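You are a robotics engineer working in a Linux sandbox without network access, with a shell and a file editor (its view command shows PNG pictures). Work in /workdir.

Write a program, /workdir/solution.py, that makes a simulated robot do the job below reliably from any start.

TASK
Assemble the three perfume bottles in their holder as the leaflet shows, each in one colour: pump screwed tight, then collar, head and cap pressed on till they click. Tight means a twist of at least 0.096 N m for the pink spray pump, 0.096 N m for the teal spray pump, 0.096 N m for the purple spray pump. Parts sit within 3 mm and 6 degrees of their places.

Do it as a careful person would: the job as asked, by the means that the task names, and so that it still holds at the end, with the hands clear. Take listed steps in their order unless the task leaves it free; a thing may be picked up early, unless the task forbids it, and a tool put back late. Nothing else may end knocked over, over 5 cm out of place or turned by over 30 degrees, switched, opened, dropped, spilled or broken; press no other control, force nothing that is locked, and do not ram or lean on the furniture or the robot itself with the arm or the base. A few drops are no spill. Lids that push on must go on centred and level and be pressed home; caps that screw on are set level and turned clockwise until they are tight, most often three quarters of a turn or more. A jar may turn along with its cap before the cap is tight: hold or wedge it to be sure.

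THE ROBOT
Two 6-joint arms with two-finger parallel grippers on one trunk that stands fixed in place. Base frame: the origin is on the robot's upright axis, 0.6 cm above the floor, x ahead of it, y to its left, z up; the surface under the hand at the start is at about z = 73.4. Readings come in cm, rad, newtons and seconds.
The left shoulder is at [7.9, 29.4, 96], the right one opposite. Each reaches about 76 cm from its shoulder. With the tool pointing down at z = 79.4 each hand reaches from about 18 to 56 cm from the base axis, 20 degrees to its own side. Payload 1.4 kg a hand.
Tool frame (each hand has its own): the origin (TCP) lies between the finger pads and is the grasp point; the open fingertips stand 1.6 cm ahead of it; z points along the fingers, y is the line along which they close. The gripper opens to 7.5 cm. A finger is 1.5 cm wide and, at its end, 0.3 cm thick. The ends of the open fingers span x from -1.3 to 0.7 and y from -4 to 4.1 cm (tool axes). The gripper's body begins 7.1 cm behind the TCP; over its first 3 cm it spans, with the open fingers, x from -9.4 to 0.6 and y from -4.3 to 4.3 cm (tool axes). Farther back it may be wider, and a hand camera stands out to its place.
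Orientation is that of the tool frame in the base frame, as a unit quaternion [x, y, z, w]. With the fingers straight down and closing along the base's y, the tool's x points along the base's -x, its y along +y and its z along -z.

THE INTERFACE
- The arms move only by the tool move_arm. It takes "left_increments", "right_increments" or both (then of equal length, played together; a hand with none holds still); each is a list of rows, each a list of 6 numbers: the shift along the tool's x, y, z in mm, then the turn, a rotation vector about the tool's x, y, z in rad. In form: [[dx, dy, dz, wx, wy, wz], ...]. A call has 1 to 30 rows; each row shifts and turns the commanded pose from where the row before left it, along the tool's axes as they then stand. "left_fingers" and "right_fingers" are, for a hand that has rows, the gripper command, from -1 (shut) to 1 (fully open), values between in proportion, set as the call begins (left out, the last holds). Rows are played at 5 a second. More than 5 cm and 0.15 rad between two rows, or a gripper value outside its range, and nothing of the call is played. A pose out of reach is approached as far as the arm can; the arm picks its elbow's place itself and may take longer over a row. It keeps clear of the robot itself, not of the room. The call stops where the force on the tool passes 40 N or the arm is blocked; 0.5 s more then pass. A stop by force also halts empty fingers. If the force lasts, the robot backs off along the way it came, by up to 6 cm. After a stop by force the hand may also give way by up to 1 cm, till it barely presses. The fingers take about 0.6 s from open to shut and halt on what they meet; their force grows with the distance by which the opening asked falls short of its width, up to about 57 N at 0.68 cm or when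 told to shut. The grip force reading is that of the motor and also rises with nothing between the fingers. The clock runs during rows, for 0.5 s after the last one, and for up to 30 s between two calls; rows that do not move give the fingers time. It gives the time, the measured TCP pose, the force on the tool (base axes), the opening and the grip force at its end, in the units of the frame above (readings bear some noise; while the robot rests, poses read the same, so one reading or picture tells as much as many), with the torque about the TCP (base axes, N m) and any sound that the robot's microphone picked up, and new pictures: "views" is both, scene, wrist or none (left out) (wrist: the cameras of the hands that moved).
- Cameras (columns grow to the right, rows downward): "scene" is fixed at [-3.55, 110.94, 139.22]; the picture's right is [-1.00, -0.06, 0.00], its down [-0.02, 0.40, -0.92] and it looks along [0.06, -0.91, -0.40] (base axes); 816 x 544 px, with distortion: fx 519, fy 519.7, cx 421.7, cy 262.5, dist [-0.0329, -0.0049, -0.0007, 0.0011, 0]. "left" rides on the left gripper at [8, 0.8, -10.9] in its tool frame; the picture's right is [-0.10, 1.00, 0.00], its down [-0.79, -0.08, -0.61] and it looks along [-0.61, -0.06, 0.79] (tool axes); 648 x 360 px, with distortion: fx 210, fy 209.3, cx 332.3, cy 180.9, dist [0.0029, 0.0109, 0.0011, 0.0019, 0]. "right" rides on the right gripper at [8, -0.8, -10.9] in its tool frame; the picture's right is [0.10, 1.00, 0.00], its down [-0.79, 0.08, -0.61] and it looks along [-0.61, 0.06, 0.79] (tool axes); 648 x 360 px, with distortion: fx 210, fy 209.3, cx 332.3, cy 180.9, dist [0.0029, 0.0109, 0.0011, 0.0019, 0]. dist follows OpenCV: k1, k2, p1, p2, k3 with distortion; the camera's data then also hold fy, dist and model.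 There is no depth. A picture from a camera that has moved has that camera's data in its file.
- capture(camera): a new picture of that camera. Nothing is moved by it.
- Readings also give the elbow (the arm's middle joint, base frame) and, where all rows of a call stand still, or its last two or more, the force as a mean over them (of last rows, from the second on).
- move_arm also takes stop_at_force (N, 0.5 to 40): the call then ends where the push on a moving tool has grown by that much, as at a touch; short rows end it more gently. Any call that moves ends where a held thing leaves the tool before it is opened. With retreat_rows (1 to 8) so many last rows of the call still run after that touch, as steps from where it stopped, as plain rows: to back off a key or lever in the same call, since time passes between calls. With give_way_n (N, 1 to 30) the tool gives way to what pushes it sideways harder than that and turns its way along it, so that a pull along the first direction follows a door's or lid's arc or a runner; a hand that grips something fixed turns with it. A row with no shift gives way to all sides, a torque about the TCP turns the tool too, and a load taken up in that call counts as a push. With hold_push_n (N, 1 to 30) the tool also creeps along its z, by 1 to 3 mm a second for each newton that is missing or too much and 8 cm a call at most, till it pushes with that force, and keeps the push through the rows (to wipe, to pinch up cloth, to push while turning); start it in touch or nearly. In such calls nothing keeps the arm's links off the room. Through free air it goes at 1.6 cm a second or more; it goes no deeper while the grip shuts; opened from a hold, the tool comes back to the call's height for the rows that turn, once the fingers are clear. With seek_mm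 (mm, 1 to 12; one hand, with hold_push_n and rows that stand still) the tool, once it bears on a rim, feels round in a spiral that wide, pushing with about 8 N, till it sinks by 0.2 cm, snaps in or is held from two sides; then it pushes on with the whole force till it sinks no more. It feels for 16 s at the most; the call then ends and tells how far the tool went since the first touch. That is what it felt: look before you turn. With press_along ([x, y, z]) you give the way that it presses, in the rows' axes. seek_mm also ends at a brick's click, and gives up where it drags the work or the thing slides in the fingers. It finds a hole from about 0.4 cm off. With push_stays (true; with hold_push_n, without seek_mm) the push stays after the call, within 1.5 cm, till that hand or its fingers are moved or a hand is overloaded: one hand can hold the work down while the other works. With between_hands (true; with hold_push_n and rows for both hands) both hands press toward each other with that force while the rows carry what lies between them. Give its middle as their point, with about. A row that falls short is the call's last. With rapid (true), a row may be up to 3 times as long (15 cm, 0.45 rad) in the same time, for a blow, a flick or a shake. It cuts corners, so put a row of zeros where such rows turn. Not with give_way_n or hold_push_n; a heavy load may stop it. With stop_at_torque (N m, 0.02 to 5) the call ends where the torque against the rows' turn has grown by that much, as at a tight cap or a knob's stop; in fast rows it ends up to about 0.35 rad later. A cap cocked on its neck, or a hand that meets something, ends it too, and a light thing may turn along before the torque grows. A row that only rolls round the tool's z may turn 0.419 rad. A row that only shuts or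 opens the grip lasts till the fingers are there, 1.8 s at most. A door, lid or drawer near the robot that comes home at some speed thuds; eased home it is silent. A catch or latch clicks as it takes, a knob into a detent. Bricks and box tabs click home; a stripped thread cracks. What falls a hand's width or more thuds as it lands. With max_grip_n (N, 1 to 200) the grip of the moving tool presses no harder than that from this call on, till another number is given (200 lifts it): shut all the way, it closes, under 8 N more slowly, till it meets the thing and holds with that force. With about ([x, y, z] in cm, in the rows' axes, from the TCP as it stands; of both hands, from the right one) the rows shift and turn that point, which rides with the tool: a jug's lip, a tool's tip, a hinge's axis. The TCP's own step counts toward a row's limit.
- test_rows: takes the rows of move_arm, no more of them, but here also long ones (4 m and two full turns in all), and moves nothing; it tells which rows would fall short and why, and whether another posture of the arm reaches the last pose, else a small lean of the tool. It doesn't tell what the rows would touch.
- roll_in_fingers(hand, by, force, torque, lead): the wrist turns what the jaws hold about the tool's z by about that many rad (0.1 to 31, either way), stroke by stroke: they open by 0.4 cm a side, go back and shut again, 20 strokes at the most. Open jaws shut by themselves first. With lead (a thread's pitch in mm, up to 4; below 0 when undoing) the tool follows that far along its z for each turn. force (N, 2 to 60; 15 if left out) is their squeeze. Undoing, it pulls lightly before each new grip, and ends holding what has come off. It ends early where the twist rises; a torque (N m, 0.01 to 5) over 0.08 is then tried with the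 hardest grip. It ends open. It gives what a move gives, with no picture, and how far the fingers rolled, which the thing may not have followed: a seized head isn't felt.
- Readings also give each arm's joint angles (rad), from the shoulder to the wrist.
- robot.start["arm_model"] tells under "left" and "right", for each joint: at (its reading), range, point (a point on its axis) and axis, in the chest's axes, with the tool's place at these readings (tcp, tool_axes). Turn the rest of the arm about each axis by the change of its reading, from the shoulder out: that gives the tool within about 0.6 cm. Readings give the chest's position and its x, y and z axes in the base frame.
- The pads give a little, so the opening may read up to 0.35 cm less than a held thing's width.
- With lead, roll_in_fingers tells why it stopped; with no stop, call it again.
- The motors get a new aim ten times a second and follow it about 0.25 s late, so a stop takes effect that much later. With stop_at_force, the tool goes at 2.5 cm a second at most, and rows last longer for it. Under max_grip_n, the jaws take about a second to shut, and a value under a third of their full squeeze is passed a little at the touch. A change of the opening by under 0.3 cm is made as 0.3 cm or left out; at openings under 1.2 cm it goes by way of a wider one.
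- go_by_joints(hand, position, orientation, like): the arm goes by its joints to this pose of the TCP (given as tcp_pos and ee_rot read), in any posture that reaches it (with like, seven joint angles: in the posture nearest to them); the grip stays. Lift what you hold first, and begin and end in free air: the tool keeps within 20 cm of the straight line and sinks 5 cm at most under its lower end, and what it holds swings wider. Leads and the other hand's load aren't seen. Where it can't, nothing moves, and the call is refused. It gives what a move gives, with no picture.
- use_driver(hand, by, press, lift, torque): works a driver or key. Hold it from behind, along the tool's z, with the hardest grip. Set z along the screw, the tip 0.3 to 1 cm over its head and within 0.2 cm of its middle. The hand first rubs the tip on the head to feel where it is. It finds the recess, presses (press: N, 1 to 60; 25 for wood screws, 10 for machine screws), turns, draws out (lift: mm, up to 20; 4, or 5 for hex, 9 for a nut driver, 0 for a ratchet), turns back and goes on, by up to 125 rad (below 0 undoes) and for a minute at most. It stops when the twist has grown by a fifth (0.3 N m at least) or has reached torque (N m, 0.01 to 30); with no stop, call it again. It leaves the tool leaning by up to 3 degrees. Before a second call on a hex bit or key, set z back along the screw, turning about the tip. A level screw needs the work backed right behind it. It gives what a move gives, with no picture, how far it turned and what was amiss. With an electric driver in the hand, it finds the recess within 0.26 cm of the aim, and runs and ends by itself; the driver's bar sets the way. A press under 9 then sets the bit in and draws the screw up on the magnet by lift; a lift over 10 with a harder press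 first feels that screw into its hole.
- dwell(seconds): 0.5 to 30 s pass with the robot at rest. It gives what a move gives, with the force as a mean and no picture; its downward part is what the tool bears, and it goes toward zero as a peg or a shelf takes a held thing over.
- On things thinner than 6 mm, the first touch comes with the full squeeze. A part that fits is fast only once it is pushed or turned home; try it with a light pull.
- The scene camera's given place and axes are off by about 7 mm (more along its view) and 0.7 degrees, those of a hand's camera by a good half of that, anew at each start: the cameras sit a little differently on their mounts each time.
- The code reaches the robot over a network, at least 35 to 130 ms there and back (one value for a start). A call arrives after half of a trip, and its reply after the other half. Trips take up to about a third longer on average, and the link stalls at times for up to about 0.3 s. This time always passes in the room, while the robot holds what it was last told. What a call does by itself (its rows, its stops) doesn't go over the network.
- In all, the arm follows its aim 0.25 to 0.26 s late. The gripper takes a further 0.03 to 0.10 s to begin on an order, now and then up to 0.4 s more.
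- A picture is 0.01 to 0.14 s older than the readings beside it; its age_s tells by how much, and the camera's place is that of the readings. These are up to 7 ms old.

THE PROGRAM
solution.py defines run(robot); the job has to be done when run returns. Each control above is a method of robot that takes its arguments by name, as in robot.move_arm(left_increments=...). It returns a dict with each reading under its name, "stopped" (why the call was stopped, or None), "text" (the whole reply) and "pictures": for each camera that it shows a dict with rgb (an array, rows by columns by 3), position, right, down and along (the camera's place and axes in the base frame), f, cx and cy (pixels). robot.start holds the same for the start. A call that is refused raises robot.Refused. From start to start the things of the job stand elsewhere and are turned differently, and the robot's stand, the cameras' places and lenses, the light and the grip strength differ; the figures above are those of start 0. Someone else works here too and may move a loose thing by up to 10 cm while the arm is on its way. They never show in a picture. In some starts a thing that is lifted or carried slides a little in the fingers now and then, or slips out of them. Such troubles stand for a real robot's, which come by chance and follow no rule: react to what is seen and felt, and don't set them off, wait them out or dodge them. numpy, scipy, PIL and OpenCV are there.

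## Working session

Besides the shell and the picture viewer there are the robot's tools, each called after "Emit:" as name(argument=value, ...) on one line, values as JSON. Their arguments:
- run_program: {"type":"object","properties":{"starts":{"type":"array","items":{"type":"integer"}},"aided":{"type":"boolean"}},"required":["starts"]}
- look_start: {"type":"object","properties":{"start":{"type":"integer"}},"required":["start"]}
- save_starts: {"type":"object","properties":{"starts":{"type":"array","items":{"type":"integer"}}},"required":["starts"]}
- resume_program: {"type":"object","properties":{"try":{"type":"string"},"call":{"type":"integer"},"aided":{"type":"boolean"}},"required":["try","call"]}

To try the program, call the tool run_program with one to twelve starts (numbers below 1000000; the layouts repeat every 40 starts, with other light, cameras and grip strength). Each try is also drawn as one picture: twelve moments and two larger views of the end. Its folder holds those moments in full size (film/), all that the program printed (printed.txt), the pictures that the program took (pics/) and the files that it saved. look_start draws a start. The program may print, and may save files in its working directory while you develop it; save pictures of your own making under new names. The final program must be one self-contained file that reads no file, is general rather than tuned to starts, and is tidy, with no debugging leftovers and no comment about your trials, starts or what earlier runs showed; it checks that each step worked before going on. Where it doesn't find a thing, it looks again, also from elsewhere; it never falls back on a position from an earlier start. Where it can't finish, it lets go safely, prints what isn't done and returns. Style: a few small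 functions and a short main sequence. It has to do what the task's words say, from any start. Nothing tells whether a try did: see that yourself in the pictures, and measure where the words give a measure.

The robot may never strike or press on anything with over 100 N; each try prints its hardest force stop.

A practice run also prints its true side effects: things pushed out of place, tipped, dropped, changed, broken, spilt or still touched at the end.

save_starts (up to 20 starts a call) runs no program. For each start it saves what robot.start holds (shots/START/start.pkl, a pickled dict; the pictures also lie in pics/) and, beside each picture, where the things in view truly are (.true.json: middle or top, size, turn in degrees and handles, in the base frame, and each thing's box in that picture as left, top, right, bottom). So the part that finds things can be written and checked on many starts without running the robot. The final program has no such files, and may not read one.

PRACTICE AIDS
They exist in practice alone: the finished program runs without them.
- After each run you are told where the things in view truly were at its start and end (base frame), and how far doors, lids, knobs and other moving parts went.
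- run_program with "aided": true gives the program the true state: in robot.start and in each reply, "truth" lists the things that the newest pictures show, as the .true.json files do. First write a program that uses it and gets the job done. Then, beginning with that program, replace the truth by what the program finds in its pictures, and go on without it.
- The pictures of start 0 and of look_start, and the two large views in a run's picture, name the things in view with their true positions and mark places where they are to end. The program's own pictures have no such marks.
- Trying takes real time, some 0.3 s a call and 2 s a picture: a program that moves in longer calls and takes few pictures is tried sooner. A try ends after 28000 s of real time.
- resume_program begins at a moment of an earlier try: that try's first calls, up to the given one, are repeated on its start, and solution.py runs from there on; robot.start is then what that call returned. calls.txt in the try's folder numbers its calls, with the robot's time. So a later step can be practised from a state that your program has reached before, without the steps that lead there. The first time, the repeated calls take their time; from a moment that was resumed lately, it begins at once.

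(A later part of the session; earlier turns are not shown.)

```bash
cd /workdir && cat src/e_arm.py src/f_find.py
```

```text
# ---------------------------------------------------------------- arms

# An arm's errors, six numbers a row: twist of its base, joint offsets, sag per torque, backlash,
# twist of the tool, and a twist that is new in each posture.
USUAL_ERRORS = np.array([[0, 0, -74.0, 0, 0, 0], [0] * 6, [0, 0, 0.004, 0.004, 0, 0],
                         [0.0022, 0.0002, 0.0002, 0.0003, 0.0005, 0.0005], [0] * 6, [0] * 6])
ERROR_DOUBTS = np.array([[0.6, 0.4, 1.0, 0.005, 0.02, 0.003], [0.015, 0.025, 0.03, 0.045, 0.04, 0.045],
                         [0, 0.003, 0.007, 0.007, 0.007, 0.004], [0.0005] * 6,
                         [0.3, 0.3, 0.3, 0.008, 0.015, 0.03], [0.04] * 3 + [0.0015] * 3])
ERROR_DRIFT = np.array([[0.02] * 3 + [0.0004] * 3, [0.0006] * 6] + [[0] * 6] * 4)
STIFFNESS = np.array([80, 80, 80, 10, 10, 10])  # N m per rad


class Trouble(Exception):
    """A step has not worked."""


class Posture:
    """Joint angles, the side of its backlash that each joint rests on, and the torques on them."""

    def __init__(self, joints, lash):
        self.joints, self.lash, self.torques = joints, lash, weight_torques(joints)


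class Arm:
    """One arm: its readings, its command and where its hand truly is."""

    def __init__(self, robot, side, world):
        self.robot, self.side, self.world = robot, side, world
        self.shoulder = SHOULDERS[side]
        self.errors = USUAL_ERRORS.copy()
        self.posture = self.picture = None
        self.slack = np.zeros(6)  # by which the joints trail their command in free air
        self.clicks = 0
        self.least_opening = 0  # below which the jaws have lost what they held
        world.doubt(self, ERROR_DOUBTS.ravel())
        self.read(robot.start)
        self.command = self.reading
        data = robot.start["pictures"][side]
        axes = Rotation.from_matrix(np.transpose([data["right"], data["down"], data["along"]])).as_matrix()
        self.mount = inv(self.reading) @ pose(data["position"], axes)

    @property
    def held(self):
        return next((thing for thing in self.world.things.values() if thing.arm is self), None)

    def read(self, reply):
        self.reply = reply
        axes = Rotation.from_quat(reply[f"{self.side}_ee_rot"]).as_matrix()
        self.reading = pose(reply[f"{self.side}_tcp_pos"], axes)
        self.opening, self.squeeze = reply[f"{self.side}_gripper_width"], reply[f"{self.side}_finger_force"]
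        self.force, self.moment = (np.array(reply[f"{self.side}_{name}"]) for name in ("ft_force", "moment"))
        self.clicks += any(sound in str(reply.get("heard")) for sound in ("snap", "click"))
        joints = solve_joints(shifted(self.reading, -self.shoulder))[0]
        lash = np.clip(self.posture.lash - (joints - self.posture.joints) / 0.0022, -1, 1) if self.posture else 0 * joints
        self.take(Posture(joints, lash))

    def take(self, posture):
        """Go over to another posture; the farther off it is, the less the known errors hold."""
        way = norm(posture.joints - self.posture.joints) if self.posture else 0
        kept = 0.9 * np.exp(-way / 0.3)
        self.errors[5] *= kept
        self.world.fade(self.world.slots[self][-6:], kept)
        drift = ERROR_DRIFT * np.sqrt(way)
        drift[5] = ERROR_DOUBTS[5] * np.sqrt(1 - kept ** 2)
        self.world.doubt(self, drift.ravel())
        self.posture = posture
        self.hand = self.true_hand(posture)

    def correct(self, step):
        self.errors = self.errors + step.reshape(6, 6)
        self.hand = self.true_hand(self.posture)

    def true_joints(self, posture):
        return posture.joints + self.errors[1] + self.errors[2] * posture.torques + self.errors[3] * posture.lash

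    def true_hand(self, posture):
        base, tool = nudge(pose(self.shoulder), self.errors[0]), nudge(pose(), self.errors[4])
        return nudge(base @ link_frames(self.true_joints(posture))[6] @ tool, self.errors[5])

    def error_slopes(self, posture):
        hand, twists = self.true_hand(posture), joint_twists(self.true_joints(posture))
        return np.hstack([lever(hand[:3, 3] - self.shoulder - self.errors[0, :3]), twists, twists * posture.torques,
                          twists * posture.lash, np.kron(np.eye(2), hand[:3, :3]), np.eye(6)])

    def joints_for(self, hands, torques=None):
        """Joint readings that bring the hand to true poses, and their room to the limits."""
        base, tool = nudge(pose(self.shoulder), self.errors[0]), nudge(pose(), self.errors[4])
        joints = solve_joints(inv(base) @ hands @ inv(tool))[0]
        stretched = joints[..., 2] - LOWEST[2]
        joints = joints - self.errors[1] - self.errors[2] * (self.posture.torques if torques is None else torques)
        return joints, np.minimum(np.minimum(joints - LOWEST, HIGHEST - joints).min(-1), stretched)

    def exact_joints(self, hand):
        return self.joints_for(hand, weight_torques(self.joints_for(hand)[0]))[0]

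    def hands_at(self, joints):
        base, tool = nudge(pose(self.shoulder), self.errors[0]), nudge(pose(), self.errors[4])
        return base @ link_frames(joints + self.errors[1] + self.errors[2] * self.posture.torques)[6] @ tool

    def balls(self, hands, opening):
        """The hand, its wrist motor and its forearm at these poses, as balls in the world."""
        balls = hand_balls(opening)
        elbow, wrist, tool = link_frames(self.joints_for(hands)[0])[[2, 4, 6]]
        shoulder = hands @ inv(tool)
        centres = np.hstack([apply(hands, balls[:, :3]), apply(shoulder @ wrist, np.array([6.5 * Z])),
                             apply(shoulder @ elbow, np.linspace(LINKS[3], [6, 0, 6], 4))])
        return np.dstack([centres, np.tile(np.r_[balls[:, 3], [4.3] * 5], (len(hands), 1))])

    def rows_to(self, command):
        """Advance the command to a pose by as few rows as may be, rounded as the robot rounds them."""
        twist = gap(self.command, command)
        for left in range(int(max(norm(twist[:3]) / 4.8, norm(twist[3:]) / 0.145)), -1, -1):
            step = gap(pose(), inv(self.command) @ command) / (left + 1)
            step = np.r_[step[:3].round(2), step[3:].round(3)]
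            self.command = self.command @ nudge(pose(), step)
            yield (step * [10, 10, 10, 1, 1, 1]).round(3).tolist()

    def play(self, commands, opening=None, **options):
        """Send commanded poses."""
        if opening is not None:
            options[f"{self.side}_fingers"] = float(np.clip(2 * opening / FULL_OPENING - 1, -1, 1))
        rows = [row for command in commands for row in self.rows_to(command)]
        for first in range(0, len(rows), 30):
            try:
                self.read(self.robot.move_arm(**{f"{self.side}_increments": rows[first:first + 30]}, **options))
                stopped = self.reply["stopped"]
            except self.robot.Refused as refusal:
                stopped = refusal
            if stopped or "out of reach" in self.reply["text"]:
                self.command = self.reading
            if stopped:
                raise Trouble(f"the {self.side} arm was stopped: {stopped}")
            if self.held and self.opening < self.least_opening:
                raise Trouble(f"the {self.held} has slipped out")

    def snap(self):
        """Come to rest and take a picture."""
        self.play([self.command], views="wrist")
        self.picture = Picture(self.reply["pictures"][self.side], self)
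        return self.picture

    def look(self):
        return self.world.observe(self.snap())

    def aim(self):
        """The joint angles that are commanded now."""
        return solve_joints(shifted(self.command, -self.shoulder))[0]

    def change_to(self, hand):
        """The change of the joint angles that takes the hand to a true pose."""
        return self.exact_joints(hand) - self.exact_joints(self.hand)

    def drive(self, path, **options):
        self.play(list(shifted(link_frames(np.array(path))[6], self.shoulder)), **options)

    def slide(self, hand, step=1.0, **options):
        """Move the hand straight to a true pose, by changing the command as much as the hand is off."""
        twist, aim = gap(self.hand, hand), self.aim()
        count = int(max(norm(twist[:3]) / step, norm(twist[3:]) / (0.05 * step))) + 1
        self.drive([aim + self.change_to(nudge(self.hand, twist * (k + 1) / count)) for k in range(count)], **options)

    def strain(self, force):
        """The change of the command that makes the blocked hand push down with a force."""
        return joint_twists(self.true_joints(self.posture))[2] * -force / 100 / STIFFNESS

    def relax(self):
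        """Stop pushing."""
        self.drive(np.linspace(self.aim(), self.posture.joints + self.slack, 4)[1:])

    def settle(self, hand, within=0.06, tries=8):
        """Correct the command until the hand rests at a true pose."""
        for _ in range(tries):
            if norm(gap(self.hand, hand) * [1, 1, 0.7, 3, 3, 3]) < within:
                break
            self.drive([self.aim() + 0.7 * self.change_to(hand)])

    def joint_path(self, waypoints, pace=1.0):
        """Joint angles through the waypoints, in steps that one row can take."""
        path = []
        for start, end in zip(waypoints, waypoints[1:]):
            tools = link_frames(np.linspace(start, end, 9))[6]
            steps = inv(tools[:-1]) @ tools[1:]
            size = max(norm(steps[:, :3, 3], axis=1).max() / 3.0, norm(rotvec(steps[:, :3, :3]), axis=1).max() / 0.12)
            path += list(np.linspace(start, end, int(8 * size / pace) + 2)[1:])

    def follow(self, waypoints, pace=1.0, **options):
        self.drive(self.joint_path([self.aim(), *waypoints], pace), **options)

    def calibrate_mount(self, pictures):
        """Place the camera against the fingers by where it sees their tips."""
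        rays = [self.mount[:3, :3] @ pictures[0].ray(tip) for tip in fingertip_pixels(pictures)]
        first, second = (ray / ray[2] for ray in rays)
        position = OPEN_TIP * [1, 0, 1] - (first + second) * OPEN_TIP[1] / norm(second - first)
        if norm(position - self.mount[:3, 3]) < 1.8:
            self.mount[:3, 3] = position
        for picture in pictures:
            picture.free = picture.beside_gripper()



# ---------------------------------------------------------------- finding things

AREAS = {"bottle": 26, "pump": 3.8, "collar": 7.5, "head": 2.0, "cap": 13}  # of their outlines, roughly


def votes(pictures, points, colour):
    """The share of the pictures in which each point has the colour."""
    total = count = 0
    for picture in pictures:
        seen = local(picture.camera, points)
        pixels = picture.project(seen)
        free = sample(picture.free, pixels) * (seen[..., 2] > 1)
        total, count = total + free * sample(picture.masks[colour], pixels), count + free
    return total / (count + 0.5)


def find_slab(pictures, kind, colour, around, reach, yaws):
    """The place where the top of a box shows in its colour, with other colours all round it."""
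    prism, cell = SHAPES[kind][0], 0.4
    steps = cell * np.arange(-int(reach / cell) - 38, int(reach / cell) + 39)
    points = np.stack(np.meshgrid(steps + around[0], steps + around[1], prism.top, indexing="ij"), -1)[:, :, 0]
    shares = votes(pictures, points, colour).astype(np.float32)
    window = points[:77, :77] - points[38, 38]
    results = []
    for yaw in yaws:
        distance = box_distance((window @ rot(yaw * Z))[..., :2], prism.half)
        inside, rim = distance < 0, (distance > 0) & (distance < 2)
        scores = cv2.matchTemplate(shares, (inside / inside.sum() - rim / rim.sum()).astype(np.float32), cv2.TM_CCORR)
        row, column = np.unravel_index(scores.argmax(), scores.shape)
        results.append((scores.max(), pose(points[row + 38, column + 38] * [1, 1, 0], rot(yaw * Z))))
    score, place = max(results, key=lambda result: result[0])
    return score, Thing(kind, colour, place)


def find_leaflet(pictures, holder):
    """The leaning leaflet behind the holder, by its white lower edge and corners against the table."""
    lean = rot(0.47 * Y)
    along, corners = np.outer(np.linspace(-20, 20, 14), Y), np.array([[0, y, z] for y in (-1, 1) for z in (1, 2, 3)])
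    inside = np.vstack([along + 0.6 * Z, corners * [1, 20.3, 1]]) @ lean.T
    outside = np.vstack([along - 0.6 * Z, corners * [1, 21.7, 1]]) @ lean.T
    trials = np.array(list(itertools.product(np.arange(11, 21, 0.5), np.arange(-13, 8), np.arange(-0.2, 0.21, 0.025))))
    feet = holder.frame @ pose(trials * [1, 1, 0], rot(trials * Z))
    scores = votes(pictures, apply(feet, inside), "white") * votes(pictures, apply(feet, outside), "wooden")
    return feet[scores.mean(1).argmax()] @ pose(axes=lean) @ pose(SHAPES["leaflet"][0].half[0] * X)


def replay(world, pictures):
    """Correct the model by pictures that were taken in earlier postures."""
    postures = [arm.posture for arm in world.arms]
    for picture in pictures:
        picture.arm.take(picture.posture)
        world.observe(picture)
    for arm, posture in zip(world.arms, postures):
        arm.take(posture)


def review(world, pictures):
    """Fit the model anew to the pictures, the best views of the holder first."""
    holder = world.things["pale", "holder"]

    def worth(picture):
        outline = Outline(holder, picture, picture.camera)
        return outline.in_sight(outline.points, []).sum() / outline.whole - outline.range / 200

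    for arm in world.arms:
        world.doubt(arm, ERROR_DOUBTS.ravel(), anew=True)
    for thing in world.things.values():
        world.add(thing, loose(thing))
    replay(world, sorted(pictures, key=worth, reverse=True))


def loose(thing):
    """The doubt about a thing that has only been seen roughly."""
    return LYING if thing.kind == "pump" else STANDING


def find_fixtures(world, pictures):
    """Find the holder, the white block and the leaflet, and the cameras' errors with them."""
    score, holder = find_slab(pictures, "holder", "pale", (45, 5), 30, np.arange(-1.2, 1.21, 0.05))
    if score < 0.2:
        return False
    world.things.clear()
    world.add(holder, STANDING)
    review(world, pictures)
    yaws = heading(holder.frame[:, 0]) + np.arange(-0.3, 0.31, 0.03)
    world.add(find_slab(pictures, "block", "white", apply(holder.frame, -19 * Y), 9, yaws)[1], STANDING)
    leaflet = find_leaflet(pictures, holder)
    for name, offset in (("middle", 0), ("left", 63), ("right", -63)):  # the neighbours' leaflets stand in its row
        world.add(Thing("leaflet", name, shifted(leaflet, offset * holder.frame[:3, 1])), STANDING)
    return True


def blobs(picture, colour):
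    """The middle of each patch of a colour, and its area as seen from 1 cm."""
    contours = cv2.findContours(picture.masks[colour] & picture.free, cv2.RETR_EXTERNAL, cv2.CHAIN_APPROX_SIMPLE)[0]
    for hull in map(cv2.convexHull, contours):
        moments = cv2.moments(hull)
        if moments["m00"] > 8:
            middle = np.array([moments["m10"], moments["m01"]]) / moments["m00"]
            area = moments["m00"] + cv2.arcLength(hull, True) / 2
            yield middle, area / picture.focal.prod() / norm(picture.ray(middle)) ** 3


def spots(world, pictures, thing, height):
    """Where patches of the right colour and size put a part's middle, if that is at the given height."""
    points, holder = [], world.things["pale", "holder"].frame
    for picture in pictures:
        eye = picture.camera[:3, 3]
        for middle, area in blobs(picture, thing.colour):
            point = picture.point_at(middle, height)
            on_bench = box_distance(local(holder, point)[:2] - [0, 5], [36, 52]) < 0
            if on_bench and 0.3 < area * norm(point - eye) ** 2 / AREAS[thing.kind] < 1.9:
                points.append(point)
    points = np.reshape(points, (-1, 3))
    for other in world.things.values():
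        points = points[other.distance(points) > {"leaflet": -1, "holder": -1}.get(other.kind, 0.4)]
    if len(points):
        ring = SHAPES["cap"][0].corners[:32:2] * 2.5
        points = points[votes(pictures, points[:, None] * [1, 1, 0] + ring, "wooden").mean(1) > 0.15]
    for _ in range(6):
        if not len(points):
            break
        near = norm(points[:, None] - points, axis=-1) < 0.6
        crowd = near[near.sum(1).argmax()]
        yield points[crowd].mean(0)
        points = points[~crowd]


def likeness(thing, views, reach):
    """How well a thing's outline shows in the pictures, each given with the known things' outlines."""
    total, count = 0, 0.5
    for picture, camera, others in views:
        outline = Outline(thing, picture, camera)
        outline.keep(outline.in_sight(outline.points, others))
        if len(outline.points) >= 6:
            weight = len(outline.points) / outline.whole * min(30 / outline.range, 2)
            total, count = total + weight * outline.contrast(reach)[0], count + weight
    return total / count


def pump_axes(pictures, middle):
    """How a pump lies, by the direction in which its white tube leaves the ferrule."""
    yaws, tilts = (grid.ravel() for grid in np.meshgrid(np.arange(0, 6.28, 0.08), np.arange(1.1, 2.5, 0.12)))
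    axes = rot(np.outer(yaws, Z)) @ rot(np.outer(tilts, Y))
    points = middle + axes[:, None, :, 2] * np.array([1.3, -1.4, -2, -2.6, -3.2, -3.8, -4.4])[:, None]
    return axes[np.argmax(votes(pictures, points, "streak").sum(1) * (points[:, :, 2].min(1) > 0))]


def candidates(world, pictures, thing, rest):
    """Places that a part might have."""
    half = thing.prisms[0 if thing.kind == "bottle" else -1].top / 2
    if thing.kind == "pump":
        for height in (1.05, 1.7, 2.4, 3.1):
            for spot in spots(world, pictures, thing, height):
                yield pose(spot, pump_axes(pictures, spot)) @ pose(-half * Z)
        return
    turns = spins(18) if abs(rest[2, 2]) < 0.9 else spins(24)[:12 if thing.kind == "bottle" else 1]
    for spot in spots(world, pictures, thing, apply(rest, half * Z)[2]):
        yield from pose(spot, (turns @ rest)[:, :3, :3]) @ pose(-half * Z)


def climb(thing, views):
    """Shift and turn a part on the table till it fits best. Gives its likeness and the part there."""
    best = likeness(thing, views, 2), thing
    for size in (0.5, 0.5, 0.25, 0.15):
        for twist in np.vstack([np.diag([size, size, 0, 0, 0, 0.3 * size])[[0, 1, 5]] * side for side in (1, -1)]):
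            trial = thing.at(nudge(best[1].place, lever(best[1].place[:3, 3] - best[1].middle) @ twist))
            best = max(best, (likeness(trial, views, 2), trial), key=lambda pair: pair[0])
    return best


def end_for_end(thing):
    """The part turned over, so that its body fills the same room."""
    middle = pose(Z * thing.prisms[0].top / 2)
    return thing.at(thing.frame @ middle @ pose(axes=DOWN) @ inv(middle))


def is_reversed(world, picture, thing):
    """Whether the end of a part that faces the camera is plain where it should be hollow, or the other way round."""
    outlines = world.outlines(picture)
    outline, body = Outline(thing, picture, picture.camera), thing.prisms[0]
    disc = np.vstack([SHAPES["cap"][0].corners[:32:2] * body.half.min() * size for size in (0.08, 0.2, 0.3, 0.42)])
    for height, side in ((0, -1), (body.top, 1)):
        points = apply(outline.view, disc + height * Z)
        if side * outline.view[:3, 2] @ unit(points[0]) < -0.35 and outline.in_sight(points, outlines).all():
            shades = sample(picture.rgb, picture.project(points)).max(1)
            hollow = 1 - np.percentile(shades, 8) / np.percentile(shades, 75)
            return hollow < 0.15 if (side > 0) == (thing.kind == "bottle") else hollow > 0.42
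    return False


def find_part(world, pictures, thing):
    """The likeness of a part's best place in the pictures, and the part there."""
    views = [(picture, picture.camera, world.outlines(picture)) for picture in pictures]
    best = 0, thing
    for rest in thing.rests()[:None if thing.handled else 1]:
        trials = list(map(thing.at, candidates(world, pictures, thing, rest)))
        if trials:
            found = climb(max(trials, key=lambda trial: likeness(trial, views, 4)), views)
            if abs(rest[2, 2]) < 0.1:
                found = max(found, climb(end_for_end(found[1]), views), key=lambda pair: pair[0])
            clear = world.clearance(as_balls(apply(found[1].frame, thing.skin)), table=False) > -0.7
            best = found if clear and found[0] > best[0] + 0.04 else best
    return best


def find_parts(world, pictures):
    """Look in the pictures for all parts whose place isn't known, the big ones first."""
    found = []
    for thing in sorted(world.lost.values(), key=lambda thing: -AREAS[thing.kind]):
        score, thing = find_part(world, pictures, thing)
        if score > 0.42:
            thing.tumbled = thing.handled and thing.kind in ("bottle", "head", "cap")
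            world.add(thing, loose(thing))
            found.append(thing)
    return found


def let_rest(world, thing):
    """Where a part is seen close to a way of resting on the table, take it to rest just so."""
    for rest in thing.rests():
        up = thing.frame[:3, :3] @ rest[2, :3]
        if thing.kind == "bottle" and abs(rest[2, 2]) < 0.9:
            up *= np.sign(up[2])
        elif abs(rest[2, 2]) < 0.9:
            axis = thing.frame[:3, 2]
            up = rest[2, 2] * axis + norm(rest[2, :2]) * unit(Z - axis[2] * axis)
        if up[2] > 0.975 and abs(thing.frame[2, 3] - rest[2, 3]) < 0.35:
            frame = nudge(thing.frame, np.r_[0, 0, rest[2, 3] - thing.frame[2, 3], np.cross(up, Z)])
            world.constrain(thing, frame, [9, 9, 0.03, 0.003, 0.003, 9])
```

```bash
cd /workdir && cat src/g_plan.py
```

```text
# ---------------------------------------------------------------- planning

TILTS = np.radians(np.arange(-132, 133, 6))
# Where a part may be gripped: the height of the pads on it, and the least height for the fingertips.
GRIP_HEIGHTS = {"bottle": (3.8, 2.5), "pump": (0.85, -0.1), "collar": (1.2, 0.5), "head": (0.9, 0.2), "cap": (2.2, 1.0)}
ROD_HEIGHTS = (-2.0, -3.5, 2.45)  # a pump may be shifted by its tube or stem, too
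JAW_ROOM = 0.55  # between each open jaw and the part
HOVER = 9.0  # the hand comes down on its work from this far above


def grips(thing):
    """Hand poses in a part's frame, by turn about the part and by the way it sits in the hand."""
    axes = tool_axes(0.0, TILTS)
    finger = np.vstack(np.linspace(finger_corners(0)[0, :3], finger_corners(0)[0, 1:4], 4)).reshape(-1, 3)
    height, least = GRIP_HEIGHTS[thing.kind]
    drop = ((finger - PAD) @ axes[:, 2].T).min(0)
    ways = pose(np.outer(np.maximum(height, least - np.maximum(drop, -1)), Z) - axes @ PAD, axes)
    ways = np.vstack([shifted(ways, offset * X) for offset in (0, 0.35, -0.35)])
    if thing.kind == "pump":
        more = np.vstack([pose(height * Z - axes @ (1.35 * PAD), axes) for height in ROD_HEIGHTS])
        ways = np.vstack([ways, more[thing.prisms[0].distance(apply(more, finger)).min(1) > 0.1]])
    if thing.kind == "bottle":
        ways = np.vstack(spins(4)[:2, None] @ ways)
    return symmetries(thing)[:, None] @ ways


def symmetries(thing):
    return spins(2 if thing.kind == "bottle" else 36)


def width(thing, grip):
    """A part's width between the jaws."""
    if thing.kind == "pump" and not -1 < apply(grip, PAD)[2] < 2:
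        return 2 * thing.rods[0].radius
    return 2 * thing.prisms[0 if thing.kind == "bottle" else -1].half[int(abs(grip[1, 1]) > 0.7)]


def is_awkward(thing, grip):
    """Whether a grip is off centre or on a pump's rod, and only good for shifting the part."""
    return norm(apply(grip, PAD)[:2]) > 0.1 or width(thing, grip) < 1


def opening_for(thing, grip):
    size = width(thing, grip)
    return size + (1.3 if size > 1 and is_awkward(thing, grip) else 2) * JAW_ROOM


def raised(hands, height):
    """Hand poses shifted upward in the plane between the jaws."""
    return shifted(hands, height * unit(Z - hands[..., 2, 1, None] * hands[..., :3, 1]))


def rate(world, arm, hands, opening, skip, rises=(0, 2, 5, HOVER)):
    """How well the arm can come down to each pose from above; minus infinity if it can't."""
    flat = hands.reshape(-1, 4, 4)
    scores = np.where((np.abs(flat[:, 2, 1]) < 0.55) & (flat[:, 2, 2] < -0.3), 1.0, -1.0)
    live = np.flatnonzero(scores > 0)
    for rise in rises if len(live) else ():
        scores[live] = np.minimum(scores[live], (arm.joints_for(raised(flat[live], rise))[1] - 0.06) / 0.3)
    for rise in rises:
        live = np.flatnonzero(scores > 0)
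        if len(live):
            balls = arm.balls(raised(flat[live], rise), opening)
            is_tip = np.zeros(balls.shape[1], bool)
            is_tip[:len(hand_balls(0))] = hand_balls(0)[:, 2] > -1
            room = np.minimum(world.clearance(balls[:, is_tip], skip, table=False) - 0.1,
                              world.clearance(balls[:, ~is_tip], skip) - 0.4)
            scores[live] = np.minimum(scores[live], np.where(balls[:, is_tip, 2].min(1) > 0.03, room, -1))
    joints = np.abs(arm.joints_for(flat)[0])
    ease = 2 * np.sqrt(np.abs(scores)) - 1.5 * (flat[:, 2, 2] + np.abs(flat[:, 2, 1])) - joints[:, 4:] @ [0.3, 0.1]
    return np.where(scores > 0, ease, -np.inf).reshape(hands.shape[:-2])


def level(thing):
    """Spin a round part's frame so that level jaws can take it even where it lies on its side."""
    axis = thing.place[:3, 2]
    if thing.kind != "bottle" and abs(axis[2]) < 0.95:
        across = unit(np.cross(Z, axis))
        thing.place = pose(thing.place[:3, 3], np.c_[np.cross(across, axis), across, axis])


class Holds:
    """For a part at some place: the best grip and its score, by arm and by the way it sits in the hand."""

    def __init__(self, world, thing, frame, skip=(), only=None, awkward=True):
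        choices = grips(thing)
        styles = np.array([(opening_for(thing, grip), is_awkward(thing, grip)) for grip in choices[0]])
        scores = np.full((len(world.arms), *choices.shape[:2]), -np.inf)
        for (index, arm), (opening, penalty) in itertools.product(enumerate(world.arms), np.unique(styles, axis=0)):
            some = (styles == (opening, penalty)).all(1) & (only is None or np.isfinite(only.scores[index]))
            if some.any() and (awkward or not penalty):
                scores[index][:, some] = rate(world, arm, frame @ choices[:, some], opening, [thing, *skip]) - 0.7 * penalty
        self.frame, self.scores = frame, scores.max(1)
        self.grips = choices[scores.argmax(1), np.arange(len(styles))]


class Move:
    """The best way for one arm to take a part from one place to another."""

    def __init__(self, world, source, target):
        scores = source.scores + target.scores
        best = np.unravel_index(scores.argmax(), scores.shape)
        self.score, self.arm, self.grip, self.target = scores[best], world.arms[best[0]], source.grips[best], target.frame


def free_places(world, thing, rests):
    """Places on the bare table where a part could be put down, the roomiest first."""
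    holder = world.things["pale", "holder"].frame
    points = apply(holder, np.array(list(itertools.product(range(-20, 13, 2), range(-16, 30, 2), [0.0]))))
    room = world.clearance(as_balls(points + Z)[:, None], [thing], table=False)
    bare = votes(world.overview, points[:, None] + 2 * SHAPES["cap"][0].corners[:32:4], "wooden").mean(1) > 0.7
    worth = np.minimum(room, 8) - 0.15 * norm(points - [33, 0, 0], axis=1)
    usable = bare & (room > 3.5)
    points = points[usable][np.argsort(-worth[usable])]
    while len(points):
        for rest in rests:
            for turn in spins(8)[:8 if abs(rest[2, 2]) < 0.9 else 4 if thing.kind == "bottle" else 1]:
                place = pose(points[0]) @ turn @ rest
                if world.clearance(as_balls(apply(place, thing.skin)), [thing], table=False) > 1.5:
                    yield place
        points = points[norm(points - points[0], axis=1) > 5]


def plan_detour(world, thing, source, target):
    """The best move to a place on the table from which the part can go on to its target, and their score."""
    best, most = None, -np.inf
    for rests in (thing.rests()[:1], thing.rests()[1:]):
        for count, place in enumerate(free_places(world, thing, rests) if np.isfinite(source.scores.max()) else ()):
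            if count > 24 and most > 0:
                return best, most
            first = Move(world, source, Holds(world, thing, place, only=source))
            onward = Move(world, Holds(world, thing, place, only=target), target)
            score = first.score + max(onward.score, -10) - 7.5
            if score > most and norm(gap(thing.frame, place) * [1, 1, 1, 4, 4, 4]) > 4:
                best, most = first, score
    return best, most


def is_free(world, arm, waypoints, margin):
    hands = arm.hands_at(arm.joint_path(waypoints, 0.6))
    balls = arm.balls(hands, arm.opening)
    if arm.held:
        balls = np.hstack([balls, as_balls(apply(hands @ arm.held.place, arm.held.skin))])
    room = world.clearance(balls)
    steps = 0.2 * np.arange(len(room))
    return (room > np.minimum(margin, np.minimum(room[0] + steps, room[-1] + steps[::-1]) - 0.3)).all()


def fly(world, arm, hand):
    """Take the hand to a pose through free air, by way of another posture if need be."""
    start, end = arm.posture.joints, arm.exact_joints(hand)
    ways = [[start, end]]
    for share in (0.3, 0.6, 1.0):
        high = [joints + share * (np.r_[joints[0], 0.1, -0.25, 1.3, 0, joints[5]] - joints) for joints in (start, end)]
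        ways += [[start, np.mean(high, axis=0), end], [start, *high, end]]
    for margin, way in itertools.product((2.5, 1.0), ways):
        if is_free(world, arm, way, margin):
            return arm.follow(way[1:])
    raise Trouble(f"the {arm.side} arm has no free way")


def park(world, arm):
    side = np.sign(arm.shoulder[1])
    hand = pose([27, side * 42, 23], tool_axes(side * 0.4, 0.1))
    if norm(gap(arm.hand, hand)) > 4:
        fly(world, arm, hand)


def travel(world, arm, hand):
    """Get the other arm out of the way and take this one to a pose."""
    for other in world.arms:
        if other is not arm:
            park(world, other)
    fly(world, arm, hand)


# ---------------------------------------------------------------- looking around

# Poses (x, y, z, yaw, tilt) from which the left hand sees its half of the table; the right one mirrors them.
VIEWS = [(25, 38, 19, 1.4, -0.1), (26, 24, 19, 1.5, 0), (28, 38, 20, 0, -0.2), (27, 22, 20, -0.3, -0.25),
         (26, 4, 18, -0.3, -0.15), (33, 6, 19, -1.2, 0), (38, 10, 18, 0, 0), (38, 20, 18, 0.8, 0),
         (40, 30, 18, -1.2, 0), (40, 32, 18, -0.2, 0)]


def survey(world):
    """Look over the table with both hands, and find the fixtures and the parts."""
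    for rise, turn in ((0, 0), (2, 0.25)):
        for arm in world.arms:
            side = np.sign(arm.shoulder[1])
            for x, y, z, yaw, tilt in VIEWS:
                travel(world, arm, pose([x, side * y, z + rise], tool_axes(side * (yaw - turn), tilt)))
                world.overview.append(arm.snap())
            arm.calibrate_mount([picture for picture in world.overview if picture.arm is arm])
        if find_fixtures(world, world.overview):
            find_parts(world, world.overview)
            for _ in range(2):
                review(world, world.overview)
            return
    raise Trouble("the holder is nowhere to be seen")


def look_over(world, point, turn):
    """Take a picture of a point of the table from as near as an arm gets, if one does."""
    yaws, tilts, backs = (grid.ravel() for grid in np.meshgrid(np.arange(-1.8, 1.9, 0.3), [-0.2, 0, 0.3, 0.6], [0, 6, 12]))
    hands = pose(point + 13 * Z - rot(np.outer(yaws, Z))[:, :, 0] * backs[:, None], tool_axes(yaws, tilts))
    scores = np.array([rate(world, arm, hands, arm.opening, (), (-2, 0)) for arm in world.arms])
    scores += 0.5 * np.cos(yaws - turn) - 0.03 * backs
    index, best = np.unravel_index(scores.argmax(), scores.shape)
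    if not np.isfinite(scores.max()):
        return []
    travel(world, world.arms[index], hands[best])
    world.arms[index].look()
    return [world.arms[index].picture]


def search(world, colour, kind):
    """Look for a part all over the bench, first where it was last, or else far from the hands."""
    holder, last = world.things["pale", "holder"].frame, world.lost[colour, kind].place[:3, 3] * [1, 1, 0]
    points = apply(holder, np.array(list(itertools.product((-17, 0, 15), (-30, -12, 6, 24, 40), [0]))))
    points = [last, *points[np.argsort(norm(points - last, axis=1))]] if last.any() else points[np.argsort(-points[:, 0])]
    pictures = []
    for point in points:
        pictures = pictures[-4:] + look_over(world, point, -0.9) + look_over(world, point, 0.9)
        if pictures and find_parts(world, pictures):
            replay(world, pictures[::-1])
        if (colour, kind) in world.things:
            return
    raise Trouble(f"the {colour} {kind} is nowhere to be seen")
```

```bash
cd /workdir && cat src/h_handle.py src/i_job.py
```

```text
# ---------------------------------------------------------------- handling

GRIP_FORCE, SCREW_GRIP, PRESS_GRIP, USUAL_PUSH, MOST_PUSH = 25, 30, 40, 21, 29  # N
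TIGHT = 0.096 + 0.05  # N m: the twist that is asked for, and what the wrist's friction adds to its reading
STROKE_STEP = np.pi / 18
THREAD = 6 * np.pi  # rad from where a pump rests loosely to where it is tight
NUDGED = np.array([0.15, 0.15, 0.02, 0.005, 0.005, 0.04])  # doubt about a part that the jaws have just met or left
CARRIED = np.array([0.015, 0.003, 0.015, 0.001, 0.004, 0.001])  # the same, in the hand's axes, for one in the jaws
SLID = np.array([0.2, 0.01, 0.2, 0.005, 0.07, 0.005])  # and for one that has slid in them
# Heights above its seat at which a part can catch on a rim, and the steps in which to feel for the opening.
RIMS = {"bottle": [(1.55, 0.13)], "pump": [(4.7, 0.3), (1.45, 0.12)], "collar": [(1.45, 0.08)],
        "head": [(0.2, 0.12)], "cap": [(1.25, 0.1)]}
FEELERS = np.array([[0, 0], [1, 0], [-1, 0], [0, 0.6], [0, -0.6], [2, 0], [-2, 0], [0, 0], [1, 0.8], [-1, -0.8],
                    [1, -0.8], [-1, 0.8], [3, 0], [-3, 0]])  # along and across the camera's view


def seat(world, thing):
    """The place where a part comes to rest before it is screwed or pressed home."""
    if thing.kind == "bottle":
        pocket = [0, POCKET_STEP * (1 - COLOURS.index(thing.colour)), POCKET_FLOOR]
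        return world.things["pale", "holder"].frame @ pose(pocket, rot(Z * np.pi / 2))
    return pose(apply(world.things[thing.colour, "bottle"].frame, SEATS[thing.kind][0] * Z))


def is_seated(world, thing):
    off = inv(seat(world, thing)) @ thing.frame
    return norm(off[:2, 3]) < 0.4 and -1 < off[2, 3] < 0.35 and off[2, 2] > 0.99


def track(world, arm, thing, deviations):
    """Look at a part and, if it fits badly, try whether it has moved farther. Tells whether it is there."""
    world.doubt(str(thing), deviations)
    share = arm.look().get(thing, 1)
    for factor in (1, 2.5):
        if share < 0.65:
            state = world.state()
            world.doubt(str(thing), factor * (SLID if thing.arm else 0.4 * LYING))
            better = world.observe(arm.picture).get(thing, 0)
            if better > share + 0.15:
                share = better
            else:
                world.restore(state)
    return share > 0.25


def reach(world, arm, thing, grip):
    """Bring the open jaws down round a part."""
    def above(height):
        return raised(thing.frame @ grip, height)

    def check(doubt):
        if not track(world, arm, thing, doubt * STANDING):
            world.lose(thing)
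            raise Trouble(f"the {thing} isn't where it was")
        if thing.tumbled and is_reversed(world, arm.picture, thing):
            world.add(end_for_end(thing), 0.2 * STANDING)
            raise Trouble(f"the {thing} lies the other way round")
        let_rest(world, thing)

    travel(world, arm, above(HOVER))
    check(0.1)
    if not np.isfinite(rate(world, arm, above(0), width(thing, grip) + 0.2, own_parts(world, thing), [0.2])):
        raise Trouble(f"there is less room round the {thing} than it seemed")
    arm.slide(above(4.5), 2, opening=opening_for(thing, grip))
    check(0.03)
    arm.settle(above(3.5), 0.15)
    arm.slide(above(0.7))
    arm.look()
    arm.settle(above(0), 0.1)
    arm.look()


def own_parts(world, thing):
    """The things that the hand may come close to when it has this part."""
    return [thing, world.things.get((thing.colour, "bottle"))] if thing.arm or thing.frame[2, 3] > 5 else [thing]


def shut(arm, size, force):
    arm.play([arm.command] * 7, opening=0, max_grip_n=force)
    if not -0.55 < arm.opening - size < 0.45:
        raise Trouble(f"the {arm.side} jaws shut to {arm.opening} cm on something {size:.1f} cm wide")


def centre(world, thing):
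    """The jaws hold a part in their middle and square to them."""
    axes = thing.place[:3, :3]
    across = axes @ axes[1].round() if thing.kind == "bottle" else unit(Y - axes[1, 2] * axes[:, 2])
    thing.place = pose(axes=rot(np.cross(across, Y))) @ thing.place
    thing.place[1, 3] = 0
    world.fade(world.slots[str(thing)][1::2], 0)
    world.doubt(str(thing), [0, 0.03, 0, 0.01, 0, 0.01])


def grasp(world, arm, thing, grip):
    reach(world, arm, thing, grip)
    thing.handled = True
    shut(arm, width(thing, grip), GRIP_FORCE)
    track(world, arm, thing, NUDGED)
    world.hand_over(thing, arm)
    centre(world, thing)
    arm.least_opening, arm.clicks = max(arm.opening - 0.6, arm.opening / 2), 0


def check_hold(world, arm):
    return track(world, arm, arm.held, CARRIED)


def pick(world, arm, thing, grip):
    grasp(world, arm, thing, grip)
    arm.slide(raised(arm.hand, HOVER), 2)
    check_hold(world, arm)


def carry(world, arm, place):
    """Take the held part to above a place. Gives the turn about its own axis that suits the arm."""
    thing, turns = arm.held, symmetries(arm.held)
    hands = place @ turns @ inv(thing.place)
    scores = rate(world, arm, hands, arm.opening + JAW_ROOM, own_parts(world, thing), (0.4, 2, 5, HOVER - 1))
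    if not np.isfinite(scores.max()):
        raise Trouble(f"the {thing} can't be set down as it is held")
    travel(world, arm, shifted(hands[scores.argmax()], HOVER * Z))
    check_hold(world, arm)
    return turns[scores.argmax()]


def lower(arm, goal, rim, depth):
    """Creep down toward a pose, keeping to its line till the rim is passed, until the part rests or is deep enough."""
    def lag():
        return arm.reading[2, 3] - arm.command[2, 3]

    first_lag = free_lag = lag()
    arm.slack, most_force = arm.aim() - arm.posture.joints, max(arm.force[2], 0) + 5
    for _ in range(80):
        off = gap(arm.hand, goal)
        over = -off[2] - rim
        if over > 0.15:
            free_lag = min(lag(), first_lag + 0.9)
        if -off[2] < depth or lag() - free_lag > (0.6 if over > -0.45 else 1.0) or arm.force[2] > most_force:
            break
        astray = norm(off[:2]) > 0.05 and -0.2 < over < 0.3 and lag() - free_lag < 0.3
        twist = off * np.r_[[0.6 * (over > -0.45)] * 2, 0, [0.3] * 3] - np.r_[(0.03 if astray else 0.15) * Z, 0, 0, 0]
        arm.drive([arm.aim() + arm.change_to(nudge(arm.hand, twist))])
    return arm.hand[2, 3] - goal[2, 3]


def press(arm, force):
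    """Push the held part down, harder and harder. Tells whether it has clicked."""
    goal = arm.hand
    arm.play([arm.command] * 2, opening=0, max_grip_n=PRESS_GRIP)
    for _ in range(force // 2):
        off = gap(arm.hand, goal)
        if arm.clicks or arm.force[2] > force or off[2] > 2.2:
            break
        straighten = arm.change_to(nudge(arm.hand, off * [0.5, 0.5, 0, 0.5, 0.5, 0.5]))
        arm.drive([arm.aim() + straighten + arm.strain(3)] * 2)
    arm.relax()
    return arm.clicks > 0


def sticks(world, arm):
    """Lift the held part a little, and tell whether its bottle comes along."""
    bottle, low = world.things[arm.held.colour, "bottle"], arm.hand
    foot = bottle.frame[2, 3]
    arm.settle(shifted(low, 0.8 * Z), 0.15)
    track(world, arm, bottle, [0.1, 0.1, 0.5, 0.02, 0.02, 0.02])
    lifted = bottle.frame[2, 3] > foot + 0.3
    if lifted:
        lower(arm, low, 0, -1)
        track(world, arm, bottle, [0.1, 0.1, 0.5, 0.02, 0.02, 0.02])
    return lifted


def press_home(world, arm, force):
    """Press the held part on. Where it sticks half way, let it right itself, grip it anew and press harder."""
    if not press(arm, force) and sticks(world, arm):
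        for _ in range(3):
            arm.play([arm.command] * 3, opening=arm.opening + JAW_ROOM)
            shut(arm, arm.opening - JAW_ROOM, GRIP_FORCE)
            if press(arm, MOST_PUSH):
                return True
        thing = arm.held
        world.hand_over(thing, None)
        raise Trouble(f"the {thing} sticks but doesn't click")
    return arm.clicks > 0


def insert(world, arm, spin):
    """Lower the held part onto its seat, feeling for the opening where it catches; press it home if it clicks."""
    thing = arm.held

    def goal(height, aside=(0, 0)):
        across = arm.hand[:3, 1]
        shift = height * Z + aside[0] * np.cross(across, Z) + aside[1] * across
        return shifted(seat(world, thing) @ spin @ inv(thing.place), shift)

    def enter(rim, aside):
        arm.settle(goal(rim + 0.7, aside), 0.1)
        check_hold(world, arm)
        arm.settle(goal(rim + 0.45, aside), 0.08)
        height = lower(arm, goal(0, aside), rim, rim - 0.7 if rim > 2 else -1)
        if thing.kind in KINDS[2:] and height < 0.9:
            thing.presses += 1
            return press_home(world, arm, USUAL_PUSH if thing.presses % 4 else MOST_PUSH)
        if thing.kind == "bottle" and 0.3 < height < 1.1:
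            press(arm, 5)
            return gap(goal(0), arm.hand)[2] < 0.7
        if height > rim - 0.7 or rim < 2:
            arm.relax()
        return height < rim - 0.7

    arm.slide(goal(5.8 if thing.kind == "pump" else 3.8), 2)
    if not check_hold(world, arm) and thing.kind != "head":  # the fingers hide most of a head
        raise Trouble(f"the {thing} has shifted in the jaws")
    for rim, step in RIMS[thing.kind]:
        arm.slide(goal(rim + 0.9), 0.5)
        if not any(enter(rim, step * feeler) for feeler in FEELERS):
            raise Trouble(f"the {thing} doesn't go home")


def withdraw(world, arm, thing):
    """Open the jaws and rise."""
    arm.play([arm.command] * 3, opening=arm.opening + 2 * JAW_ROOM)
    track(world, arm, thing, NUDGED + [0, 0, 0.1, 0, 0, 0])
    arm.slide(shifted(arm.hand, 4 * Z), 1.5)
    track(world, arm, thing, 0.3 * NUDGED)
    arm.slide(shifted(arm.hand, (HOVER - 4) * Z), 2.5)
    if not track(world, arm, thing, 0.3 * NUDGED):
        world.lose(thing)


def put_down(world, arm, place):
    thing = arm.held
    goal = place @ carry(world, arm, place) @ inv(thing.place)
    arm.slide(shifted(goal, 1.2 * Z), 2)
    arm.look()
    lower(arm, goal, 0, -1)
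    arm.relax()
    world.hand_over(thing, None)
    world.doubt(str(thing), 0.3 * LYING * [0, 0, 1, 1, 1, 0])
    let_rest(world, thing)
    withdraw(world, arm, thing)


def plan_strokes(world, pump):
    """The arm and the grips along the longest clockwise stroke that it can give a pump."""
    choices = shifted(grips(pump)[::-1, :len(TILTS)][:, np.abs(TILTS) < 1], 0.3 * Z)
    best, most = None, 0
    for arm in world.arms:
        scores = rate(world, arm, seat(world, pump) @ choices, 3.2, own_parts(world, pump), (-0.6, 2, 5, HOVER))
        for way, start in zip(*np.nonzero(np.isfinite(scores.T))):
            order = (start + np.arange(16)) % len(choices)
            worst = np.minimum.accumulate(scores[order, way])
            worth = (worst + 3 * (-choices[0, way, 2, 2] - 1)) * np.sqrt(np.arange(16) + 1e-9)
            if worth.max() > most and worth.argmax() > 2:
                best, most = (arm, choices[order[:worth.argmax() + 1], way]), worth.max()
    if not best:
        raise Trouble(f"no arm can turn the {pump}")
    return best


def stroke(arm, pump, path):
    """Grip the pump, turn it, let go and turn back. Tells whether the twist showed it to be tight."""
    hands = pose(pump.frame[:3, 3]) @ path
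    arm.settle(hands[0], 0.1)
    slack = arm.aim() - arm.exact_joints(arm.hand)
    joints = np.array([arm.exact_joints(hand) + slack for hand in hands])
    shut(arm, width(pump, path[0]), SCREW_GRIP)
    done, hard = 1, []
    while done < len(joints) and sum(hard[-4:]) < 3:
        steps = joints[done:done + (1 if any(hard[-2:]) else 4)]
        arm.drive(steps + arm.strain(2))
        hard.append(arm.moment[2] > TIGHT)
        done += len(steps)
        pump.turned += len(steps) * STROKE_STEP
    arm.play([arm.command] * 3, opening=arm.opening + 2 * JAW_ROOM)
    arm.drive(joints[:done][::-1])
    return sum(hard[-4:]) >= 3


def screw(world, pump):
    """Turn a pump down its thread, stroke by stroke, till it is tight."""
    bottle = world.things[pump.colour, "bottle"]
    arm, path = plan_strokes(world, pump)
    pump.place = pose(pump.place[:3, 3])
    reach(world, arm, pump, path[0])
    for _ in range(int(1.5 * THREAD / STROKE_STEP / (len(path) - 1))):
        tight = stroke(arm, pump, path)
        world.doubt(str(bottle), 0.3 * NUDGED * [1, 1, 0, 0, 0, 1])
        world.doubt(str(pump), [0.05, 0.05, 0.08, 0, 0, 0])
        world.constrain(pump, seat(world, pump), [0.02, 0.02, 9, 0.01, 0.01, 9], bottle)
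        track(world, arm, pump, [0.01, 0.01, 0.03, 0, 0, 0])
        if not is_seated(world, pump):
            break
        if tight and (pump.turned > 0.9 * THREAD or local(bottle.frame, pump.frame[:3, 3])[2] < np.mean(SEATS["pump"])):
            world.fasten(pump)
            return withdraw(world, arm, bottle)
    raise Trouble(f"the {pump} doesn't get tight")


# ---------------------------------------------------------------- the job

def plan_move(world, thing, aside=False):
    """A part's next move, and whether that goes to its seat rather than to a better place on the table."""
    let_rest(world, thing)
    level(thing)
    bottle = world.things[thing.colour, "bottle"]
    frame = shifted(seat(world, bottle), SEATS[thing.kind][0] * Z) if thing is not bottle else seat(world, thing)
    source = Holds(world, thing, thing.frame, own_parts(world, thing))
    target = Holds(world, thing, frame, [bottle], awkward=False)
    move = Move(world, source, target)
    if aside or move.score < 4:
        detour, score = plan_detour(world, thing, source, target)
        if aside or score > move.score:
            return detour, False
    return move if np.isfinite(move.score) else None, True


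def set_aside(world, things):
    """Take the first of these parts that can be gripped to a free place."""
    for thing in things:
        move = plan_move(world, thing, aside=True)[0]
        if move:
            pick(world, move.arm, thing, move.grip)
            return put_down(world, move.arm, move.target)
    raise Trouble("there is no room for the jaws")


def loose_parts_near(world, thing, distance):
    """The other loose parts that come this close to a thing, the nearest first."""
    others = [other for other in world.things.values() if other.kind in KINDS and str(other) != str(thing)
              and not (other.kind == "bottle" and is_seated(world, other))]
    gaps = {other: thing.distance(apply(other.frame, other.skin)).min() for other in others}
    return sorted((other for other in others if gaps[other] < distance), key=gaps.get)


def advance(world, thing):
    """Do the next thing that brings a part nearer to being home."""
    if thing.kind == "pump" and is_seated(world, thing):
        return screw(world, thing)
    in_the_way = loose_parts_near(world, thing.at(seat(world, thing)), 0.8)
    if in_the_way:
        return set_aside(world, in_the_way + loose_parts_near(world, in_the_way[0], 6))
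    move, to_seat = plan_move(world, thing)
    if not move:
        return set_aside(world, loose_parts_near(world, thing, 10))
    pick(world, move.arm, thing, move.grip)
    if not to_seat:
        return put_down(world, move.arm, move.target)
    insert(world, move.arm, carry(world, move.arm, seat(world, thing)))
    world.hand_over(thing, None)
    if thing.kind in KINDS[2:]:
        world.fasten(thing)
        thing = world.things[thing.colour, "bottle"]
    else:
        world.doubt(str(thing), [0, 0, 0.1, 0.03, 0.03, 0])
        world.constrain(thing, upright(thing.frame, seat(world, thing)[2, 3]), [9, 9, 0.02, 0.002, 0.002, 9])
    withdraw(world, move.arm, thing)


def upright(frame, height):
    return nudge(frame, np.r_[0, 0, height - frame[2, 3], np.cross(frame[:3, 2], Z)])


def steps_left(world):
    """The parts that are not home, in the leaflet's order."""
    return [(colour, kind) for kind in KINDS for colour in COLOURS if (colour, kind) in world.lost
            or (colour, kind) in world.things and not (kind == "bottle" and is_seated(world, world.things[colour, kind]))]


def free_hand(world, arm):
    """After a trouble: put down what the hand still holds, or let go of what it touches, and rise."""
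    thing = arm.held
    if thing and thing.kind in KINDS[2:] and arm.clicks:
        world.fasten(thing)
    elif thing and arm.opening < arm.least_opening:
        world.lose(thing)
    if not arm.held:
        arm.play([arm.command] * 3, opening=max(arm.opening + 2 * JAW_ROOM * (arm.squeeze > 3), 2))
    if arm.hand[2, 3] < 15:
        arm.slide(shifted(arm.hand, min(HOVER, 16 - arm.hand[2, 3]) * Z), 1.5)
    if arm.held:
        track(world, arm, thing, 4 * CARRIED)
        for place in free_places(world, thing, thing.rests()):
            hands = place @ symmetries(thing) @ inv(thing.place)
            if np.isfinite(rate(world, arm, hands, arm.opening + 2 * JAW_ROOM, [thing], (0.3, 2, 5, HOVER)).max()):
                return put_down(world, arm, place)
        raise Trouble(f"there is no place for the {thing}")


def assemble(world):
    """Work through the steps. Of the parts of one kind, the one that has had the fewest tries comes next."""
    tries = collections.Counter()
    while steps := steps_left(world):
        step = min((step for step in steps if step[1] == steps[0][1]), key=lambda step: tries[step] // 3)
        tries[step] += 1
        if tries[step] > 12:
            return
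        try:
            for arm in world.arms:
                if arm.held or arm.hand[2, 3] < HOVER or arm.squeeze > 3:
                    free_hand(world, arm)
            for thing in [thing for thing in world.things.values() if thing.kind in KINDS and thing.misses > 3]:
                world.lose(thing)
            if step in world.lost or (world.lost and tries[step] == 1):
                search(world, *(step if step in world.lost else next(iter(world.lost))))
            else:
                advance(world, world.things[step])
        except Trouble as trouble:
            print(f"Trying again, since {trouble}.")


def withdraw_hands(world):
    """End with empty hands, away from the work."""
    for arm in 2 * world.arms:
        try:
            free_hand(world, arm)
            park(world, arm)
        except Trouble as trouble:
            print(f"A hand isn't clear yet, since {trouble}.")


def run(robot):
    world = World(robot)
    try:
        survey(world)
        assemble(world)
    except Trouble as trouble:
        print(f"Stopping, since {trouble}.")
    withdraw_hands(world)
    missing = [f"{colour} {kind}" for colour, kind in steps_left(world)]
    print("Not done: " + ", ".join(missing) if missing else "All three bottles are assembled.")
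```

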